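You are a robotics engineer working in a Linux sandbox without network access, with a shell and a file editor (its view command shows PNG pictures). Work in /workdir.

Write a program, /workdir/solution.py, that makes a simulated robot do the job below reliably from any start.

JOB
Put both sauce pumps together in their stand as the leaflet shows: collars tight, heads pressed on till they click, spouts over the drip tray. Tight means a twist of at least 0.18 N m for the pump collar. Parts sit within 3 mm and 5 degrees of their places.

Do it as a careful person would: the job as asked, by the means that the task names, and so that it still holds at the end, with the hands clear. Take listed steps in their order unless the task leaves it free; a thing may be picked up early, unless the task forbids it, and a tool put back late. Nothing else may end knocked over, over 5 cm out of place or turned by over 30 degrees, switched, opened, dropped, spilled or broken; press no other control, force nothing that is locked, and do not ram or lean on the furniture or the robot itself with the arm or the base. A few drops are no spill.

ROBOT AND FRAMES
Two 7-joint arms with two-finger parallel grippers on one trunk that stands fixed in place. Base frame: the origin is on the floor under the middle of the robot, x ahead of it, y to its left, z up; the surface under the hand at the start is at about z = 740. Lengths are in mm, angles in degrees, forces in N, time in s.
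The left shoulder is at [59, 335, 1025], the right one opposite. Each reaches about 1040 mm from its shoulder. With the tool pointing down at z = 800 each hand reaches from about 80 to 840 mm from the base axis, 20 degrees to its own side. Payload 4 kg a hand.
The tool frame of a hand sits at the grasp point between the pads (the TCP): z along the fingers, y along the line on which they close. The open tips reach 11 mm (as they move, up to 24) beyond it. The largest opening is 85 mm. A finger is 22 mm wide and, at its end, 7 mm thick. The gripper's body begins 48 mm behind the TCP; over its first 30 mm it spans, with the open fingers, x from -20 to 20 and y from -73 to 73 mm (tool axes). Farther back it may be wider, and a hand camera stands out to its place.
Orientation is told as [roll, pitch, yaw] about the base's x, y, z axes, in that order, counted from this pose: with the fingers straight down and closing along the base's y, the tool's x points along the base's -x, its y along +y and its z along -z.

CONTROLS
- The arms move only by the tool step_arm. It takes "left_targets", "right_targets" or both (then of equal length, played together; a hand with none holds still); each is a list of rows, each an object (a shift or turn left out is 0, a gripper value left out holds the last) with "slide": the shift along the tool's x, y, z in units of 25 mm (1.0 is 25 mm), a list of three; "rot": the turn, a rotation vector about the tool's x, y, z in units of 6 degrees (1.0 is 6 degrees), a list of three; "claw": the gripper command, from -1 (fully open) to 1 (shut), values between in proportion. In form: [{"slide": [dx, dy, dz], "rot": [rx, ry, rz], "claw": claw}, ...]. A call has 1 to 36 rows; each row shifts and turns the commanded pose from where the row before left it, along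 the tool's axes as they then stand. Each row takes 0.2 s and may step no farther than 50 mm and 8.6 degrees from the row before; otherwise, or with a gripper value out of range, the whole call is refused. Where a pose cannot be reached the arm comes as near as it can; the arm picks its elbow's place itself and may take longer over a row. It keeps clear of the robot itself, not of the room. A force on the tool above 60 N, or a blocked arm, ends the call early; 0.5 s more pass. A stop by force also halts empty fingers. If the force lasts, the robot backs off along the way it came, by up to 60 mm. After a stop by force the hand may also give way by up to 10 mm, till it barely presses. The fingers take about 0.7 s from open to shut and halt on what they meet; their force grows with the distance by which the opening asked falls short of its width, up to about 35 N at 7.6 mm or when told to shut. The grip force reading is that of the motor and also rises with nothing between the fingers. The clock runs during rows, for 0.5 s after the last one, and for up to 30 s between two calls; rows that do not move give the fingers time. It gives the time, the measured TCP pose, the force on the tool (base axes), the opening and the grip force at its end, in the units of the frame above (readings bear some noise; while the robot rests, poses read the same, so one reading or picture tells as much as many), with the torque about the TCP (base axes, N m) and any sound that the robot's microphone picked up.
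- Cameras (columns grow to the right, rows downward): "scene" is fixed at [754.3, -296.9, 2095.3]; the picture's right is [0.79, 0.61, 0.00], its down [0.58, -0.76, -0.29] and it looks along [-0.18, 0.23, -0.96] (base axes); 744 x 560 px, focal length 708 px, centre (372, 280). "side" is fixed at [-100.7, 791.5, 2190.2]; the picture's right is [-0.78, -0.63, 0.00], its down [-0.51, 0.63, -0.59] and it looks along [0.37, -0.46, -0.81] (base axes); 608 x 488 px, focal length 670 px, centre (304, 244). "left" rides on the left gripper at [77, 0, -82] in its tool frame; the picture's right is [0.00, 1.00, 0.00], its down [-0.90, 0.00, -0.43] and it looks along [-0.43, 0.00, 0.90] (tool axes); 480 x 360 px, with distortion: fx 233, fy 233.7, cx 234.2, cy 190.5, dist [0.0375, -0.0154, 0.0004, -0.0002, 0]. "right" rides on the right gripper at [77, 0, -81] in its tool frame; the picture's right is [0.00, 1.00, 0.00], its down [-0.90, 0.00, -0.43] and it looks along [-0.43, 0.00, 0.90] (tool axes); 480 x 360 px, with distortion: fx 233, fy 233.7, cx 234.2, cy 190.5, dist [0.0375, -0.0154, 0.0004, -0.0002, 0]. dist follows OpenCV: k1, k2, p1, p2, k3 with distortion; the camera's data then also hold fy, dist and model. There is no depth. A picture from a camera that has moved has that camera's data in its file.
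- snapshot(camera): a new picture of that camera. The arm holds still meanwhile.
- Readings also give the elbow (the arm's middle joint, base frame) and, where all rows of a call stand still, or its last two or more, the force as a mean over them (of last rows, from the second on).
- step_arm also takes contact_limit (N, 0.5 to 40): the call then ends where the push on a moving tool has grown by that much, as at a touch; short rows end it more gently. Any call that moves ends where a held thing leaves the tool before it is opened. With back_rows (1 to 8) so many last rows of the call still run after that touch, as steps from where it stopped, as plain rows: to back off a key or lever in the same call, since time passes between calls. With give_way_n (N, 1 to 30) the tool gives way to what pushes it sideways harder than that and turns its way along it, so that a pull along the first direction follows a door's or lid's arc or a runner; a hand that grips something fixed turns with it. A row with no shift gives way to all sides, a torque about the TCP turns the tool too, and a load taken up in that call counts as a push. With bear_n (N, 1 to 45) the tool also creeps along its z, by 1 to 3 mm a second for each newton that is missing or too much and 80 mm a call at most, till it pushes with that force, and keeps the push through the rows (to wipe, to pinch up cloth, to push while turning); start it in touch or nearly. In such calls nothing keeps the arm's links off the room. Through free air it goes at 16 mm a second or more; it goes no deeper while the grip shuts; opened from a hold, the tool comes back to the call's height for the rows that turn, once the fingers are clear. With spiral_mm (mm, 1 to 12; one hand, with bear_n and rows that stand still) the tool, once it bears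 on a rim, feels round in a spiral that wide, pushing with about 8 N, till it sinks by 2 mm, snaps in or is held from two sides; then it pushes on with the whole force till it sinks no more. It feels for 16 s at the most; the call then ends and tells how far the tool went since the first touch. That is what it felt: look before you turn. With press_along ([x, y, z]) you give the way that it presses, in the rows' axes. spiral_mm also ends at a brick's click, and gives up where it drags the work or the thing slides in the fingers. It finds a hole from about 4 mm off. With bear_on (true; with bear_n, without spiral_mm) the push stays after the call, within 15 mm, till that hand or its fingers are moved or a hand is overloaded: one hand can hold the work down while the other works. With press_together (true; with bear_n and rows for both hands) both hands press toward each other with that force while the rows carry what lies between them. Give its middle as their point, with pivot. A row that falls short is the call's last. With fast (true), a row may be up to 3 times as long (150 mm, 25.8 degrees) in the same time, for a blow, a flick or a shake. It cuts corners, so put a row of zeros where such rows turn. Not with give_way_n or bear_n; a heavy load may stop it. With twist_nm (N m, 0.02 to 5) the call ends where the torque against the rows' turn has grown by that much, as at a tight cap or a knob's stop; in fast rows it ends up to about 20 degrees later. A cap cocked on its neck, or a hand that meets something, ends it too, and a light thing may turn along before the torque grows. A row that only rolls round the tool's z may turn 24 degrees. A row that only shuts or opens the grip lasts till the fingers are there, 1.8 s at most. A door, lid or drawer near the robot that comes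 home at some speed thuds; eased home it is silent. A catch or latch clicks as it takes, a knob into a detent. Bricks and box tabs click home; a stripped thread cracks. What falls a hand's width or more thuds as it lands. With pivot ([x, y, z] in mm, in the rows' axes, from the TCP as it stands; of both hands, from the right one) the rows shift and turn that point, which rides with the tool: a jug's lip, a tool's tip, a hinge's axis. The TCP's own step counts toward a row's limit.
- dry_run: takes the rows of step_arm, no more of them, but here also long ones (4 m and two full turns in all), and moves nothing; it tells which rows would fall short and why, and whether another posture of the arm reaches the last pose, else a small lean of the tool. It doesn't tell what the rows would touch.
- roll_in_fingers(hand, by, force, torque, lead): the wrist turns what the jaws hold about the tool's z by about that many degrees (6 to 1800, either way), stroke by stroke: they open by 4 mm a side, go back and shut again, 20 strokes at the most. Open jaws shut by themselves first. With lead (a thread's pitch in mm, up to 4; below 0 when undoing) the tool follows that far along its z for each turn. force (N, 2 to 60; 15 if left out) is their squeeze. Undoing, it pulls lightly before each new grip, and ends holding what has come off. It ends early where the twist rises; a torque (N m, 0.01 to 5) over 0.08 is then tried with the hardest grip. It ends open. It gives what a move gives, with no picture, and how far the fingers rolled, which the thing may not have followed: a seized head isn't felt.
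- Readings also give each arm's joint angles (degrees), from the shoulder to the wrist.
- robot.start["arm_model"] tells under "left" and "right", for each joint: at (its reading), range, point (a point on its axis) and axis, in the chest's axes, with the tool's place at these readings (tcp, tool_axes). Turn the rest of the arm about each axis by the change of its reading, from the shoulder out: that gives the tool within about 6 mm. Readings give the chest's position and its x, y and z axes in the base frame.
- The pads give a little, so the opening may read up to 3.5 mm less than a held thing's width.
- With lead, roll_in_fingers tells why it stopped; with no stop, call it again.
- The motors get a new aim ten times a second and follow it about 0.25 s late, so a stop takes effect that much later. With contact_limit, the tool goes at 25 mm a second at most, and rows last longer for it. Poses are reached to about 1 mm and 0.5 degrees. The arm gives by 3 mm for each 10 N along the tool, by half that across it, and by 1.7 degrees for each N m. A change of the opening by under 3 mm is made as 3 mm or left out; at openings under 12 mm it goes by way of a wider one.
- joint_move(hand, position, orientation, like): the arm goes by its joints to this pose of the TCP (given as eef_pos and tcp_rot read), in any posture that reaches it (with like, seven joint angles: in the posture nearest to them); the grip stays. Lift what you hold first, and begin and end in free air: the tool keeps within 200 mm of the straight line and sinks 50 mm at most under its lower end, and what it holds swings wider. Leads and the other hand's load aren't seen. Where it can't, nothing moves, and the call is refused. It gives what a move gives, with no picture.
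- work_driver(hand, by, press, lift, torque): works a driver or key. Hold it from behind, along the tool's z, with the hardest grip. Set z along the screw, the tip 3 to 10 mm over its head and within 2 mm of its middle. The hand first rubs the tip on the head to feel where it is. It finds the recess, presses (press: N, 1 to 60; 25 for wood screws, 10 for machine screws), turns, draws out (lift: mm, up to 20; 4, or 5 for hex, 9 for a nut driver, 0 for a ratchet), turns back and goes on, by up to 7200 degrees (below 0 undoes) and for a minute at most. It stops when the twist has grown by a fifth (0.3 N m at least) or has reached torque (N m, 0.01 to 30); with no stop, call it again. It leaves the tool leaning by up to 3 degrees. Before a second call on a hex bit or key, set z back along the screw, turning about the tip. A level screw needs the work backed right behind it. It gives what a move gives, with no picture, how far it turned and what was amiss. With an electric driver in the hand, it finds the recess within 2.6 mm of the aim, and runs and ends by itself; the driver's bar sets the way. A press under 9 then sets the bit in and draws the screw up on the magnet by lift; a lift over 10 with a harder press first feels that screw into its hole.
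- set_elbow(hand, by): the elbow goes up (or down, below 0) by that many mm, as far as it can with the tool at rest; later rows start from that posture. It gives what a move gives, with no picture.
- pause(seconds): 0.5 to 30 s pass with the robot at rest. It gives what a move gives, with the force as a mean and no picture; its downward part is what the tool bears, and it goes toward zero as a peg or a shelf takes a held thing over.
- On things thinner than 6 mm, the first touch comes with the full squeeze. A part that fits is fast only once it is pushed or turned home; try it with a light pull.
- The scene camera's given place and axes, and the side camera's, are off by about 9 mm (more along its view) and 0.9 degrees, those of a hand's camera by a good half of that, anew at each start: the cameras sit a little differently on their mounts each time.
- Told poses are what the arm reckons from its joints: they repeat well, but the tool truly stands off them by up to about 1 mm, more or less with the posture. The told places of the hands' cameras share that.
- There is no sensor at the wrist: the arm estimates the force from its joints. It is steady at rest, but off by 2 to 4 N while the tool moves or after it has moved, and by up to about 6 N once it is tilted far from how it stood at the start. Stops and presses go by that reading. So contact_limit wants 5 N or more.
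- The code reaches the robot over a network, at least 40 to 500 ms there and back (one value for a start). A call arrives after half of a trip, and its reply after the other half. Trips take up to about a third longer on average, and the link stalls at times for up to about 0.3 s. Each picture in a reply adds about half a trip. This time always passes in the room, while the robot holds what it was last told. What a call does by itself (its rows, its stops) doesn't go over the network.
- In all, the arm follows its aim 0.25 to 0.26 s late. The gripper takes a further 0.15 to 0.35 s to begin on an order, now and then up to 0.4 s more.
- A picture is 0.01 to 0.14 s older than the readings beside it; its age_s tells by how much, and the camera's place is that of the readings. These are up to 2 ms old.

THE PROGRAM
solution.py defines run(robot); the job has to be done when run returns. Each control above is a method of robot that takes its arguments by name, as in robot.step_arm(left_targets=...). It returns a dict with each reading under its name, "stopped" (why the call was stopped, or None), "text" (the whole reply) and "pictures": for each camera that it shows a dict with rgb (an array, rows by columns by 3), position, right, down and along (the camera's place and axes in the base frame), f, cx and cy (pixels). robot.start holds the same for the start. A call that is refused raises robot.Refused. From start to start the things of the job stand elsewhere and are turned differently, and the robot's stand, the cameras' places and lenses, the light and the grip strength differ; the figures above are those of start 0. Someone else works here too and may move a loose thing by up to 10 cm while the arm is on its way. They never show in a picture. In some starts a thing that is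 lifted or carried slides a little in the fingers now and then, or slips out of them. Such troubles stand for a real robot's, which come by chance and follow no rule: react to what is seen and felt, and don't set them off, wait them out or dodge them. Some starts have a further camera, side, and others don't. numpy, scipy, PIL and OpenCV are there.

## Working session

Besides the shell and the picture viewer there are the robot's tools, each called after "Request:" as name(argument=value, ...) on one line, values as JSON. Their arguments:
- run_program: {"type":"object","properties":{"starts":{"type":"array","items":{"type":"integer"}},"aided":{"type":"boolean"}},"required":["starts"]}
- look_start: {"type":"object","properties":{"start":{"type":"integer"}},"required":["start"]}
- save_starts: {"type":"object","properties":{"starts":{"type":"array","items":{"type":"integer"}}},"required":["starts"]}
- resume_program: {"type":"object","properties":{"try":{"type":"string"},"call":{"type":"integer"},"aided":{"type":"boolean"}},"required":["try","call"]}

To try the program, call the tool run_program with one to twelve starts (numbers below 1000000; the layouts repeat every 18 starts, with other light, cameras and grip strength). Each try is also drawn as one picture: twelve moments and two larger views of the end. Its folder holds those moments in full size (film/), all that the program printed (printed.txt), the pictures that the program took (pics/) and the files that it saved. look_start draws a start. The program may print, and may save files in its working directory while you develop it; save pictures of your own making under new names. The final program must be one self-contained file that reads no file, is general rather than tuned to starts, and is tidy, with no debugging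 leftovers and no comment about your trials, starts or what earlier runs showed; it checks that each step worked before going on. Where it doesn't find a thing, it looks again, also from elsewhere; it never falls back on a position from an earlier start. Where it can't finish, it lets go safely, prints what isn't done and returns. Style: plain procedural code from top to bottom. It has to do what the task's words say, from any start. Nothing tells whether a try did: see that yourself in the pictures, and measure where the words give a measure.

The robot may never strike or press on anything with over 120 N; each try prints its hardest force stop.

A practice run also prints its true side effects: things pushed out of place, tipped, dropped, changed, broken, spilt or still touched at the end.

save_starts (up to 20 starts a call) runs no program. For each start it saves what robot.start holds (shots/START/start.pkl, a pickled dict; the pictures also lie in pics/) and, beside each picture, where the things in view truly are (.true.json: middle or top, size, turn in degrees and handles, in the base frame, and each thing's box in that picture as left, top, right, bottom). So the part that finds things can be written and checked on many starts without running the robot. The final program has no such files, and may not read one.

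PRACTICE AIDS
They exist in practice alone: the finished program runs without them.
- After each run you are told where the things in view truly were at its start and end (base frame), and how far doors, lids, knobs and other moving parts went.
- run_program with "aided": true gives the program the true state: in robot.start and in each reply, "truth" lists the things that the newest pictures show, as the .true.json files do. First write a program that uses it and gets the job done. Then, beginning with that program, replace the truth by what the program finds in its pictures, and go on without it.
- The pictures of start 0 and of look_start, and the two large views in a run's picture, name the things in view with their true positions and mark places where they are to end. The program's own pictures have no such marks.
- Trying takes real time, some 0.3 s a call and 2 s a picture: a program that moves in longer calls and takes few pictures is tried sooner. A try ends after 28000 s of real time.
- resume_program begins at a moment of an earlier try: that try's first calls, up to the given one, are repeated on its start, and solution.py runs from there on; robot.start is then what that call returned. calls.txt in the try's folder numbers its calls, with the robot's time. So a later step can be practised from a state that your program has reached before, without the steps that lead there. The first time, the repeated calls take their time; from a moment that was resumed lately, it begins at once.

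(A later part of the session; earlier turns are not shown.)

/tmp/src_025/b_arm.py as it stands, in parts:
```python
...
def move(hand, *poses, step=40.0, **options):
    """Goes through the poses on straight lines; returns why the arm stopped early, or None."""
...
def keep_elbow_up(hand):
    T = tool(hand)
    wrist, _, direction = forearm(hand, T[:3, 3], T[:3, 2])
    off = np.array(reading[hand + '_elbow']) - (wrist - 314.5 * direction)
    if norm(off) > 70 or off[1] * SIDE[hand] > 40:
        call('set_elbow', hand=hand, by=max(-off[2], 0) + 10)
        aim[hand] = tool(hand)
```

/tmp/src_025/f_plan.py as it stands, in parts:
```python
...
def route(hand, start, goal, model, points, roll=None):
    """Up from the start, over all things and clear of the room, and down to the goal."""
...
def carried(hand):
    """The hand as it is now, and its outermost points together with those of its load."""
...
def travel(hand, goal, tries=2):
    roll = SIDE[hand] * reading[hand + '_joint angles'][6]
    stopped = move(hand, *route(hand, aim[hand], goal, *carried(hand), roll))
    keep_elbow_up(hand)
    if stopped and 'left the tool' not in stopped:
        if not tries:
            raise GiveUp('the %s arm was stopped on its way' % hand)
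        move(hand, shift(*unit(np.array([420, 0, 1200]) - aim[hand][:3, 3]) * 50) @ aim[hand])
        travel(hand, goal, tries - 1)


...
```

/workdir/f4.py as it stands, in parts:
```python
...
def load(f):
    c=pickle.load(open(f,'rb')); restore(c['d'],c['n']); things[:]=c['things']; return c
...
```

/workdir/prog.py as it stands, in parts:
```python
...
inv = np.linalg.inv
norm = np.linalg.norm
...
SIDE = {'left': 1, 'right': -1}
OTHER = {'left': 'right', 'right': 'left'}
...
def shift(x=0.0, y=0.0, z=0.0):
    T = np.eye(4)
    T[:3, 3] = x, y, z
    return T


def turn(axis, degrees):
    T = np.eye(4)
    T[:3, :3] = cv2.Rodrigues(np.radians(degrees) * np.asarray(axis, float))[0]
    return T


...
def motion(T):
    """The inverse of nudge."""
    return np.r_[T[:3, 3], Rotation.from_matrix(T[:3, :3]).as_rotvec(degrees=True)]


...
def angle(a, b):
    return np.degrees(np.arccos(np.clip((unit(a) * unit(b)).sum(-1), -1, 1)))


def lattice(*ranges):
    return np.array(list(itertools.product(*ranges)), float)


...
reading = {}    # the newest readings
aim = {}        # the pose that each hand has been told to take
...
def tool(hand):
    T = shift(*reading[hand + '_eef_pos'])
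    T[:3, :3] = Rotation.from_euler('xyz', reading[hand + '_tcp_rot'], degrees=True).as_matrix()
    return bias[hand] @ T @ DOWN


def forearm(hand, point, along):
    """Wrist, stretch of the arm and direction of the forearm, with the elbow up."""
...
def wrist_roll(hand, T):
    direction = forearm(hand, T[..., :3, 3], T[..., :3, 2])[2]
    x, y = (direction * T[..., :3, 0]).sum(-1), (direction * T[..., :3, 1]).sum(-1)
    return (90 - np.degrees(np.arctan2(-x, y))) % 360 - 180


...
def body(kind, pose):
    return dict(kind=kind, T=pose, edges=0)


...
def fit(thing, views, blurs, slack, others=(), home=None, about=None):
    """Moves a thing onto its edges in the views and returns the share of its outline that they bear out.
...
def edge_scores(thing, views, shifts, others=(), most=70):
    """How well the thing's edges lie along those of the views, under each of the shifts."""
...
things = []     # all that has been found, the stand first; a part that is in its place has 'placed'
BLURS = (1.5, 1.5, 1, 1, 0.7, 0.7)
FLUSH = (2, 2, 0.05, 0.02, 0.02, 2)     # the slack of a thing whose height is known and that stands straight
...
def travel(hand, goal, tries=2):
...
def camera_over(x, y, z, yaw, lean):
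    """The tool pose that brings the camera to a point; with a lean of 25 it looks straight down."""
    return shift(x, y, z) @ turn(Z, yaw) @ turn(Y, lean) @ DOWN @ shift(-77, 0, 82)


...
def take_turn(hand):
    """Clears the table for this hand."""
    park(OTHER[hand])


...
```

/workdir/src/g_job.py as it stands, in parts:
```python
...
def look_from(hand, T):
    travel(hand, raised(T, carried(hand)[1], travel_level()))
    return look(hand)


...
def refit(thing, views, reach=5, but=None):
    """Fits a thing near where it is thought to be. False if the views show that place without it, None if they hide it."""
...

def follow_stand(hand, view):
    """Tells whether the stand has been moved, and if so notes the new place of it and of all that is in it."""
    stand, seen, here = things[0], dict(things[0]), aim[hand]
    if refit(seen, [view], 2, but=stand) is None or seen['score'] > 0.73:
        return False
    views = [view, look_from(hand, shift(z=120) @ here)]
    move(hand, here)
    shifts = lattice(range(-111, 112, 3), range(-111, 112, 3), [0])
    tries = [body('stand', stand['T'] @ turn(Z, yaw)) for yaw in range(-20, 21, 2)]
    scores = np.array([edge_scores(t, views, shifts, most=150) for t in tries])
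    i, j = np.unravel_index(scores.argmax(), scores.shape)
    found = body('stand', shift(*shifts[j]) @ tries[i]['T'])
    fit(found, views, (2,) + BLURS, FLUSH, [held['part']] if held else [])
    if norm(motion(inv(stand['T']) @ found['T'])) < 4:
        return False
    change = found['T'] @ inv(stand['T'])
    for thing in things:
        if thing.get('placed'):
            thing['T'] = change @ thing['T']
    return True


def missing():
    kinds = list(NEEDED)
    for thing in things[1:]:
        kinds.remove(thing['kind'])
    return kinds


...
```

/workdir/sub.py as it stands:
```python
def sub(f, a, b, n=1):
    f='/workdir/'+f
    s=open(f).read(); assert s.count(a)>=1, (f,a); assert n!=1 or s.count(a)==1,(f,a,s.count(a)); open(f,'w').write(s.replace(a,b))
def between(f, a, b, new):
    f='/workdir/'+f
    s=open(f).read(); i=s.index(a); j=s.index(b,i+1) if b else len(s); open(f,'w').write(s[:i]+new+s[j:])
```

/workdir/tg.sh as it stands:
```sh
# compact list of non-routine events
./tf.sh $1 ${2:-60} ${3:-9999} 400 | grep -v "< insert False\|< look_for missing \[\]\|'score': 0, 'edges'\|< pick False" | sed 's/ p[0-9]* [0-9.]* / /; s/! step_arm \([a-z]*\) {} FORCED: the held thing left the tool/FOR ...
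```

View /workdir/v/a.png

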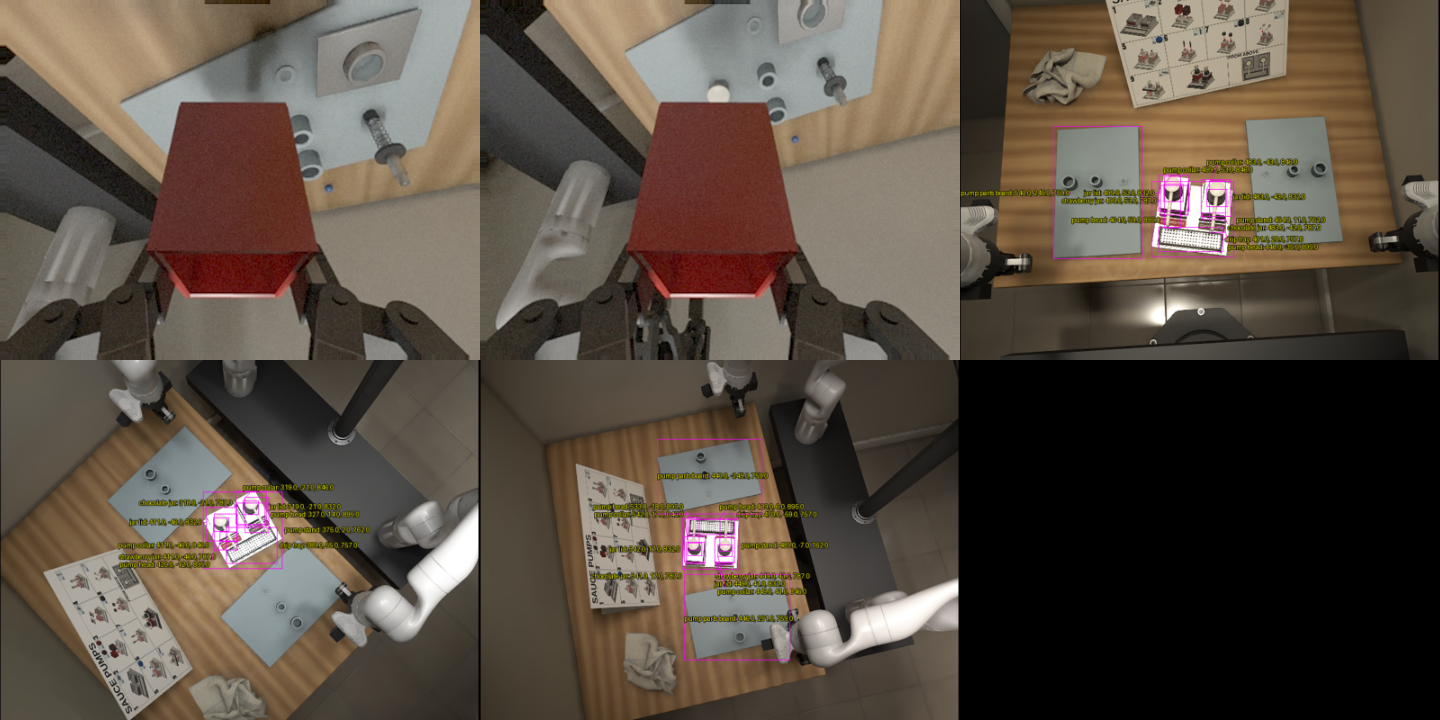

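```bash
cd /workdir && python - <<'EOF'
from sub import *
G='src/g_job.py'
between(G,"def follow_stand(","def missing():",'''def follow_stand(hand, view):
    """Tells whether the stand has been moved, and if so notes the new place of it and of all that is in it."""
    stand, seen, here = things[0], dict(things[0]), aim[hand]
    if refit(seen, [view], 2, but=stand) is None or seen['score'] > 0.73:
        return False
    free = OTHER[hand] if held else hand
    take_turn(free)
    views = [look_from(free, camera_over(np.clip(stand['T'][0, 3] + dx, 400, 600), stand['T'][1, 3], 1080, 180, 20)) for dx in (-30, 40)]
    take_turn(hand)
    travel(hand, here)
    shifts = lattice(range(-111, 112, 3), range(-111, 112, 3), [0])
    tries = [body('stand', stand['T'] @ turn(Z, yaw)) for yaw in range(-20, 21, 2)]
    scores = np.array([edge_scores(t, views, shifts, most=150) for t in tries])
    i, j = np.unravel_index(scores.argmax(), scores.shape)
    found = body('stand', shift(*shifts[j]) @ tries[i]['T'])
    if fit(found, views, (2,) + BLURS, FLUSH) < 0.4 or norm(motion(inv(stand['T']) @ found['T'])) < 4:
        return False
    change = found['T'] @ inv(stand['T'])
    for thing in things:
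        if thing.get('placed'):
            thing['T'] = change @ thing['T']
    return True


''')
EOF
for s in 218 220 221; do echo "== $s"; ./tg.sh runs/027_start$s 130 | cut -c1-130; done
```

```text
== 218
 133 put_down None
 133 plan collar (90, 0) NONE
 133 == install strawberry jar
 148 search strawberry jar [657 295 787. ] yaw 160 tilt 90 sc 0.96 | err [-0 -0 0. ] tyaw -20 ttilt 90
 156 comb strawberry jar [657 295 787. ] yaw -20 tilt 90 sc 1.06 | err [-0 -0 -0. ] tyaw -20 ttilt 90 edges 526 at [655 290 7
 156 look_for missing ['tray', 'collar']
 172 search tray [663 59 749] yaw 160 tilt 0 sc 0.94 | err [ 0 -0 0] tyaw 160 ttilt 180 
 180 comb tray [662 59 747] yaw 160 tilt 180 sc 0.94 | err [-0 -0 -1] tyaw 160 ttilt 180 edges 683 at [663 59 748]
 180 look_for missing ['collar']
 196 search collar [620 -59 756. ] yaw 0 tilt 178 sc 0.94 | err [-0 -0 3. ] tyaw 175 ttilt 180 
 205 comb collar [620 -59 753] yaw 12 tilt 180 sc 1.04 | err [-0 -0 0] tyaw 175 ttilt 180 edges 415 at [620 -59 756. ]
 220 refit False stand [430 -22 762] yaw -96 tilt 0 sc 0.13 | err [-23 -33 0] tyaw -100 ttilt 0 
 223 STAND MOVED stand [453 11 762] yaw -100 tilt 0 sc 0.00 | err [-0 0 0] tyaw -100 ttilt 0
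 326 == install ball
 338 refit False stand [474 -35 762] yaw -96 tilt 0 sc 0.17 | err [ 20 -46 0] tyaw -100 ttilt 0 
 341 STAND MOVED stand [453 11 762] yaw -100 tilt 0 sc 0.00 | err [-0 0 0] tyaw -100 ttilt 0
 383 look_for missing ['ball']
 383 == install ball
 435 look_for missing ['ball']
 503 == install collar
 505 make_plan right price 2 tilt 180 w 42 HANDOVER at [621 -59 753]
 529 put_down None
 615 == install tray
 616 make_plan left price 6 tilt 165 w 41 HANDOVER at [663 59 748] 
 640 put_down None
 641 make_plan right price 15 tilt 0 w 41 DETOUR at [660. -60. 748] 
 656 put_down None
== 220
 134 put_down None
 151 put_down None
 168 put_down None
 168 == install strawberry jar
 184 search strawberry jar [538 254 787. ] yaw -20 tilt 90 sc 1.01
 192 comb strawberry jar [538 254 787. ] yaw -20 tilt 90 sc 0.99 edges 547 at [540. 259 787. ]
 192 look_for missing ['chocolate jar', 'tray', 'collar', 'collar']
 208 search chocolate jar [661. 220 778] yaw 80 tilt 180 sc 0.95
 216 comb chocolate jar [660 220 779. ] yaw 81 tilt 180 sc 0.83 edges 577 at [661. 220 784]
 216 look_for missing ['tray', 'collar', 'collar']
 232 search tray [580 -61 749] yaw 140 tilt 0 sc 1.05 
 241 comb tray [579 -61 747] yaw 140 tilt 180 sc 1.00 edges 628 at [580 -61 748]
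 241 look_for missing ['collar', 'collar']
 258 search collar [668 140 760] yaw -5 tilt 89 sc 0.97 
 266 comb collar [668 140 760] yaw -5 tilt 89 sc 0.95 edges 402 at [668 140 760]
 283 search collar [661 60. 753] yaw -0 tilt 180 sc 1.02 
 292 comb collar [661 60 753] yaw -0 tilt 180 sc 1.03 edges 412 at [661 60. 753]
 306 refit False stand [348 -1 762] yaw 168 tilt 0 sc 0.14 
 309 STAND MOVED stand [374 2 762] yaw 164 tilt 0 sc 0.00
 318 == install chocolate jar
 319 make_plan left price 1 tilt 180 w 54 HANDOVER at [660 220 784] 
 345 put_down None
 438 == install ball
 450 refit False stand [355 -35 762] yaw 168 tilt 0 sc 0.21 
 453 STAND MOVED stand [374 2 762] yaw 164 tilt 0 sc 0.00
 550 == install collar
 551 make_plan right price 2 tilt 165 w 42 HANDOVER at [661 60 753]
 560 ! step_arm right {} row 29 (right hand): the arm was blocked (upper arm on something outside); the [] [534, 73, 1055]
 578 put_down None
 667 == install tray
 669 make_plan right price 4 tilt 180 w 41 HANDOVER at [580 -61 748] 
 678 ! step_arm right {} row 24 (right hand): the arm was blocked (upper arm on something outside); the [] [532, 69, 1056]
 696 put_down None
 697 make_plan left price 15 tilt 0 w 41 DETOUR at [ 580. -100. 748]
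 711 put_down None
== 221
 141 put_down None
 159 put_down None
 165 refit False collar [528 138 761] yaw 72 tilt 26 sc 0.10 
 165 == install strawberry jar
 182 search strawberry jar [539 264 787] yaw 180 tilt 90 sc 0.98
 190 comb strawberry jar [539 264 787. ] yaw 180 tilt 90 sc 0.99 edges 619 at [539 259 787]
 190 look_for missing ['chocolate jar', 'tray', 'collar', 'collar']
 206 search chocolate jar [ 578 -276 777. ] yaw 125 tilt 90 sc 0.25 
 222 search chocolate jar [ 572 -294 786] yaw -38 tilt 90 sc 0.78
 231 comb chocolate jar [ 572 -294 787. ] yaw -38 tilt 90 sc 0.85 edges 428 at [ 576 -290 786]
 231 look_for missing ['tray', 'collar', 'collar']
 248 search tray [339 19. 749] yaw 80 tilt 0 sc 1.05 
 256 comb tray [340. 19 747] yaw -100 tilt 180 sc 1.00 edges 716 at [339 19. 748]
 256 look_for missing ['collar', 'collar']
 272 refit False chocolate jar [ 573 -293 787. ] yaw -36 tilt 90 sc 0.42 
 272 search collar [472 107 753] yaw 0 tilt 0 sc 1.02 
 280 comb collar [472 107. 753] yaw 0 tilt 0 sc 0.96 edges 438 at [472 107 753]
 296 search collar [660 219 753] yaw -0 tilt 180 sc 1.01 
 305 comb collar [660 219 753] yaw -48 tilt 180 sc 1.01 edges 416 at [660 219 753]
 305 look_for missing ['chocolate jar']
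 321 search chocolate jar [ 572 -265 791] yaw -52 tilt 72 sc 0.33 
 331 comb chocolate jar [ 573. -294 787. ] yaw 142 tilt 90 sc 0.82 edges 422 at [ 570 -260 790]
 343 refit False stand [422 -25 762] yaw -11 tilt 0 sc 0.23 
 346 STAND MOVED stand [484 -7 762] yaw -15 tilt 0 sc 0.00
 355 == install chocolate jar
 357 make_plan right price 6 tilt 105 w 54 HANDOVER at [ 569 -298 787. ] 
 383 put_down None
 390 WRONG WAY UP, now chocolate jar [540 219 789. ] yaw 161 tilt 180 sc 0.53
 391 make_plan left price 2 tilt 180 w 74 HANDOVER at [540 219 794] 
 416 put_down None
 510 == install ball
 522 refit False stand [522 21 762] yaw -11 tilt 0 sc 0.19 
 525 STAND MOVED stand [485 -7 762] yaw -15 tilt 0 sc 0.00
 622 == install collar
 623 make_plan left price 2 tilt 180 w 42 HANDOVER at [660 219 753]
 649 put_down None
 734 == install tray
 735 make_plan left price 4 tilt 180 w 41 HANDOVER at [339 19 748] 
 760 put_down None
```

```bash
cd /workdir && cat > t40.py <<'EOF'
from f9 import *
for d in sorted(glob.glob('runs/02[2-9]_*')+glob.glob('runs/0[3-9]*')):
    if int(d[5:8])<int(sys.argv[1]): continue
    fs=glob.glob(d+'/state*.pkl')
    if not fs: continue
    wall=pickle.load(open(fs[0],'rb'))['room']['wall']
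    L=pickle.load(open(d+'/log.pkl','rb')); out=[]
    for i,(n,k,r) in enumerate(L):
        if 'right_elbow' in r:
            P.reading.update(r); T=P.tool('right'); w,_,dr=forearm('right',T[:3,3],T[:3,2]); e=w-314.5*dr
            out.append((r['right_elbow'][1]-wall,i,r['right_elbow'],e.round(),T[:3,3].round(),T[:3,2].round(1),'BLOCKED' if 'blocked' in str(r.get('stopped')) else ''))
    m=min(out,key=lambda o:o[0]); print(d[5:],'wall',wall,*m,[o[1] for o in out if o[-1]])
EOF
python t40.py 22
```

```text
022_start118 wall -491.0 109.0 38 [11.2, -382.0, 1440.0] [   3. -364. 1441.] [ 279. -249.  946.] [ 0.2  0.  -1. ]  []
022_start120 wall -491.0 72.19999999999999 0 [225.1, -418.8, 1401.1] [ 191. -311. 1424.] [ 479. -257. 1001.] [ 0.  0. -1.]  []
022_start121 wall -536.0 155.0 37 [11.9, -381.0, 1440.0] [   3. -365. 1441.] [ 278. -250.  946.] [ 0.2 -0.  -1. ]  []
022_start122 wall -486.0 87.80000000000001 491 [22.1, -398.2, 1438.1] [  11. -388. 1440.] [ 233. -200.  946.] [ 0.2  0.  -1. ]  []
022_start123 wall -491.0 86.0 0 [236.0, -405.0, 1400.0] [ 194. -302. 1422.] [ 493. -228. 1047.] [ 0.  0. -1.]  []
022_start124 wall -536.0 152.10000000000002 430 [12.0, -383.9, 1439.0] [   2. -364. 1441.] [ 278. -250.  946.] [ 0.2 -0.  -1. ]  []
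022_start125 wall -491.0 77.10000000000002 0 [185.1, -413.9, 1418.0] [ 123. -311. 1440.] [ 414. -199. 1090.] [ 0.  0. -1.]  []
022_start127 wall -491.0 84.5 0 [197.9, -406.5, 1415.0] [ 169. -316. 1431.] [ 476. -262. 1084.] [ 0.  0. -1.]  []
022_start128 wall -491.0 99.0 0 [192.0, -392.0, 1420.1] [ 174. -318. 1430.] [ 470. -273. 1023.] [ 0.  0. -1.]  []
023_start114 wall -491.0 93.89999999999998 6 [347.1, -397.1, 1325.0] [ 350. -360. 1328.] [ 592. -379.  816.] [ 0.  0. -1.]  []
024_start200 wall -491.0 71.0 0 [201.0, -420.0, 1411.1] [ 167. -317. 1432.] [ 474. -266. 1082.] [ 0.  0. -1.]  []
024_start201 wall -491.0 108.89999999999998 142 [11.0, -382.1, 1439.1] [   2. -364. 1441.] [ 278. -249.  947.] [ 0.2  0.  -1. ]  []
024_start202 wall -491.0 92.19999999999999 604 [22.0, -398.8, 1437.9] [  11. -388. 1440.] [ 234. -200.  947.] [ 0.2  0.  -1. ]  []
024_start203 wall -491.0 101.0 602 [38.1, -390.0, 1441.0] [  36. -335. 1445.] [ 331. -340. 1028.] [-0.  0. -1.]  []
024_start204 wall -486.0 92.0 1 [197.0, -394.0, 1418.0] [ 179. -317. 1428.] [ 469. -273. 1007.] [-0.  0. -1.]  []
024_start205 wall -491.0 91.10000000000002 571 [24.8, -399.9, 1438.0] [  12. -388. 1440.] [ 234. -199.  947.] [ 0.2  0.  -1. ]  []
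024_start206 wall -536.0 155.10000000000002 37 [10.1, -380.9, 1438.9] [   2. -365. 1441.] [ 278. -249.  946.] [ 0.2 -0.  -1. ]  []
024_start207 wall -536.0 98.80000000000001 0 [232.0, -437.2, 1394.0] [ 180. -310. 1428.] [ 484. -248. 1066.] [ 0.  0. -1.]  []
024_start208 wall -491.0 70.10000000000002 0 [216.0, -420.9, 1405.1] [ 175. -312. 1429.] [ 482. -252. 1078.] [ 0.  0. -1.]  []
025_start209 wall -491.0 86.0 393 [441.0, -405.0, 1187.1] [ 445. -375. 1188.] [470. -67. 874.] [ 0.  1. -0.]  []
025_start210 wall -486.0 69.89999999999998 0 [161.0, -416.1, 1423.9] [ 109. -318. 1443.] [ 404. -218. 1088.] [-0.  0. -1.]  []
025_start211 wall -536.0 96.89999999999998 636 [352.8, -439.1, 1305.9] [ 355. -366. 1323.] [ 661. -399.  951.] [ 0. -0. -1.]  []
025_start212 wall -491.0 72.0 0 [222.0, -419.0, 1402.9] [ 184. -310. 1426.] [ 483. -250. 1040.] [ 0.  0. -1.]  []
025_start213 wall -491.0 62.19999999999999 1307 [281.0, -428.8, 1369.0] [ 285. -358. 1379.] [ 547. -385.  899.] [-0. -0. -1.]  []
025_start214 wall -536.0 152.89999999999998 140 [12.0, -383.1, 1440.1] [   3. -364. 1441.] [ 279. -250.  946.] [ 0.2 -0.  -1. ]  []
025_start215 wall -491.0 84.10000000000002 0 [258.0, -406.9, 1387.9] [ 209. -294. 1416.] [ 499. -216. 1011.] [ 0. -0. -1.]  []
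025_start216 wall -491.0 72.89999999999998 0 [172.0, -418.1, 1420.9] [ 115. -315. 1442.] [ 409. -212. 1089.] [ 0.  0. -1.]  []
025_start217 wall -491.0 108.10000000000002 147 [11.9, -382.9, 1438.9] [   2. -364. 1441.] [ 279. -251.  946.] [ 0.2  0.  -1. ]  []
026_start3 wall -491.0 62.10000000000002 192 [363.1, -428.9, 1299.9] [ 364. -337. 1315.] [ 381. -102.  861.] [-0.4  0.8 -0.5]  [191, 194]
026_start8 wall -536.0 123.10000000000002 181 [390.2, -412.9, 1273.1] [ 365. -281. 1309.] [ 540.   60. 1050.] [-0.  1.  0.]  []
027_start218 wall -491.0 81.10000000000002 0 [244.0, -409.9, 1395.0] [ 200. -300. 1420.] [ 493. -227. 1025.] [ 0.  0. -1.]  []
027_start219 wall -491.0 72.10000000000002 0 [214.0, -418.9, 1406.1] [ 178. -313. 1428.] [ 478. -257. 1041.] [ 0.  0. -1.]  []
027_start220 wall -491.0 70.0 560 [385.9, -421.0, 1274.0] [ 352. -275. 1321.] [ 534.   73. 1055.] [-0.   1.  -0.1] BLOCKED [560, 678]
027_start221 wall -491.0 100.19999999999999 224 [315.1, -390.8, 1353.9] [ 309. -324. 1364.] [ 582. -310.  898.] [ 0.  0. -1.]  []
```

```bash
cd /workdir && cat > t41.py <<'EOF'
from f9 import *
out=[]
for d in sorted(glob.glob('runs/02[2-9]_*')+glob.glob('runs/0[3-9]*')):
    if int(d[5:8])<int(sys.argv[1]): continue
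    L=pickle.load(open(d+'/log.pkl','rb')); prev=None
    for i,(n,k,r) in enumerate(L):
        if 'right_elbow' in r:
            P.reading.update(r); T=P.tool('right'); w,_,dr=forearm('right',T[:3,3],T[:3,2]); e=w-314.5*dr
            cur=dict(off=e[1]-r['right_elbow'][1],T=T,bend=angle(dr,T[:3,2]),roll=wrist_roll('right',T),y=r['right_elbow'][1],q=r['right_joint angles'])
            if prev and 'right_targets' in k: out.append((cur['y'],cur['off']-prev['off'],cur['off'],len(k['right_targets']),angle(T[:3,2],prev['T'][:3,2]),angle(T[:3,2],-Z),prev['bend'],cur['bend'],prev['roll'],cur['roll'],d[5:8]+d[14:],i,cur['q']))
            prev=cur
print(len(out),'y dOff off rows dtilt tilt bend0 bend1 roll0 roll1')
seen=set()
for o in sorted(out,key=lambda o:o[0]):
    if o[1]>10 and len(seen)<26: seen.add(o[10:12]); print(*['%.0f'%x for x in o[:10]],*o[10:12],np.round(o[12]).astype(int))
EOF
python t41.py 22
```

```text
6433 y dOff off rows dtilt tilt bend0 bend1 roll0 roll1
-439 87 73 35 0 0 57 78 104 -102 025211 636 [-19  48 -31  56  23  81  89]
-429 122 71 35 0 0 64 57 102 -102 025213 1307 [-23  36 -26  90  17  59  88]
-428 68 91 8 42 57 50 70 -105 -157 0263 191 [-17  50 -23 109 -40  58 145]
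-427 122 67 35 0 0 65 57 102 -102 025213 1971 [-22  35 -24  90  16  59  89]
-427 121 66 35 0 0 65 57 102 -102 025213 1554 [-23  35 -24  90  16  58  89]
-425 121 65 35 1 0 64 57 102 -102 025213 1100 [-22  35 -24  90  16  59  89]
-421 140 146 30 80 87 47 81 4 1 027220 560 [-14  54 -43  97 -77  53  -2]
-421 152 145 24 89 89 57 83 66 -15 027220 678 [-14  55 -42  97 -79  56  14]
-412 40 43 3 2 15 22 16 28 -4 024200 535 [-21  32 -13 138 -44  10 -14]
-407 97 128 36 86 87 55 81 6 71 0268 180 [-12  52 -36  99 -81  58 -72]
-407 143 126 25 91 90 36 84 17 -15 027219 565 [-12  54 -35  98 -83  61  16]
-406 116 125 28 75 45 53 78 -45 -110 025212 239 [-11  56 -50  65  -6  67  87]
-402 56 14 16 24 10 67 47 137 54 025212 334 [ 60 -11  12 137  13  48 -57]
-401 55 13 16 24 10 67 47 137 55 025213 300 [ 61 -11  11 137  13  48 -58]
-401 138 120 26 93 90 46 84 15 -15 027219 341 [-11  53 -34  97 -84  62  16]
-401 56 13 16 24 10 66 47 138 56 025213 1990 [ 61 -11  11 137  14  48 -59]
-400 56 13 16 24 10 66 47 137 55 025213 1119 [ 61 -11  11 137  13  48 -58]
-400 50 12 16 24 10 66 47 137 55 025213 2169 [ 58 -11   9 137  13  47 -58]
-400 51 12 16 24 10 68 47 137 55 024205 571 [ 60 -11  10 137  13  48 -58]
-400 50 12 16 24 10 68 47 137 55 025209 771 [ 59 -11  10 137  13  48 -58]
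-400 52 12 16 24 10 67 47 137 55 025212 545 [ 59 -11  10 137  13  48 -57]
-400 53 12 16 24 10 66 47 137 56 025213 873 [ 60 -11  10 137  13  48 -58]
-399 48 11 16 24 10 67 47 137 55 025213 1326 [ 58 -11   9 137  12  47 -57]
-399 54 12 16 24 10 66 47 137 56 025213 468 [ 60 -11  11 137  13  48 -58]
-399 52 12 16 24 10 66 47 137 54 025213 1573 [ 59 -11  10 137  13  47 -57]
-399 47 11 16 24 10 67 47 137 55 024202 604 [ 57 -11   9 137  12  48 -57]
```

```bash
cd /workdir && python - <<'EOF'
from sub import *
F='src/f_plan.py'; B='src/b_arm.py'
sub(F,"""    roll = SIDE[hand] * reading[hand + '_joint angles'][6]
    stopped = move(hand, *route(hand, aim[hand], goal, *carried(hand), roll))
    keep_elbow_up(hand)
""","""    \"\"\"The elbow strays as the hand turns; the right arm, which has the wall beside it, goes in legs to set it back.\"\"\"
    way = route(hand, aim[hand], goal, *carried(hand), SIDE[hand] * reading[hand + '_joint angles'][6])
    turning = sum(norm(motion(inv(a) @ b)[3:] * [2.5, 2.5, 1]) for a, b in zip(way, way[1:]))
    for leg in np.array_split(way, 1 + int(turning / 110) * (hand == 'right')):
        stopped = move(hand, *leg)
        keep_elbow_up(hand)
        if stopped:
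            break
""")
sub(B,"""    if norm(off) > 70 or off[1] * SIDE[hand] > 40:
""","""    if norm(off) > 70 or off[1] * SIDE[hand] > (15 if reading[hand + '_elbow'][1] < -370 else 40):
""")
EOF
echo '{"jar":0.2,"lid":0.25,"barrel":0.25,"ball":0.2,"plunger":0.25,"collar":0.35,"head":0.3,"tray":0.45}' > force.json; ./build.sh
```

```text
(no output)
```

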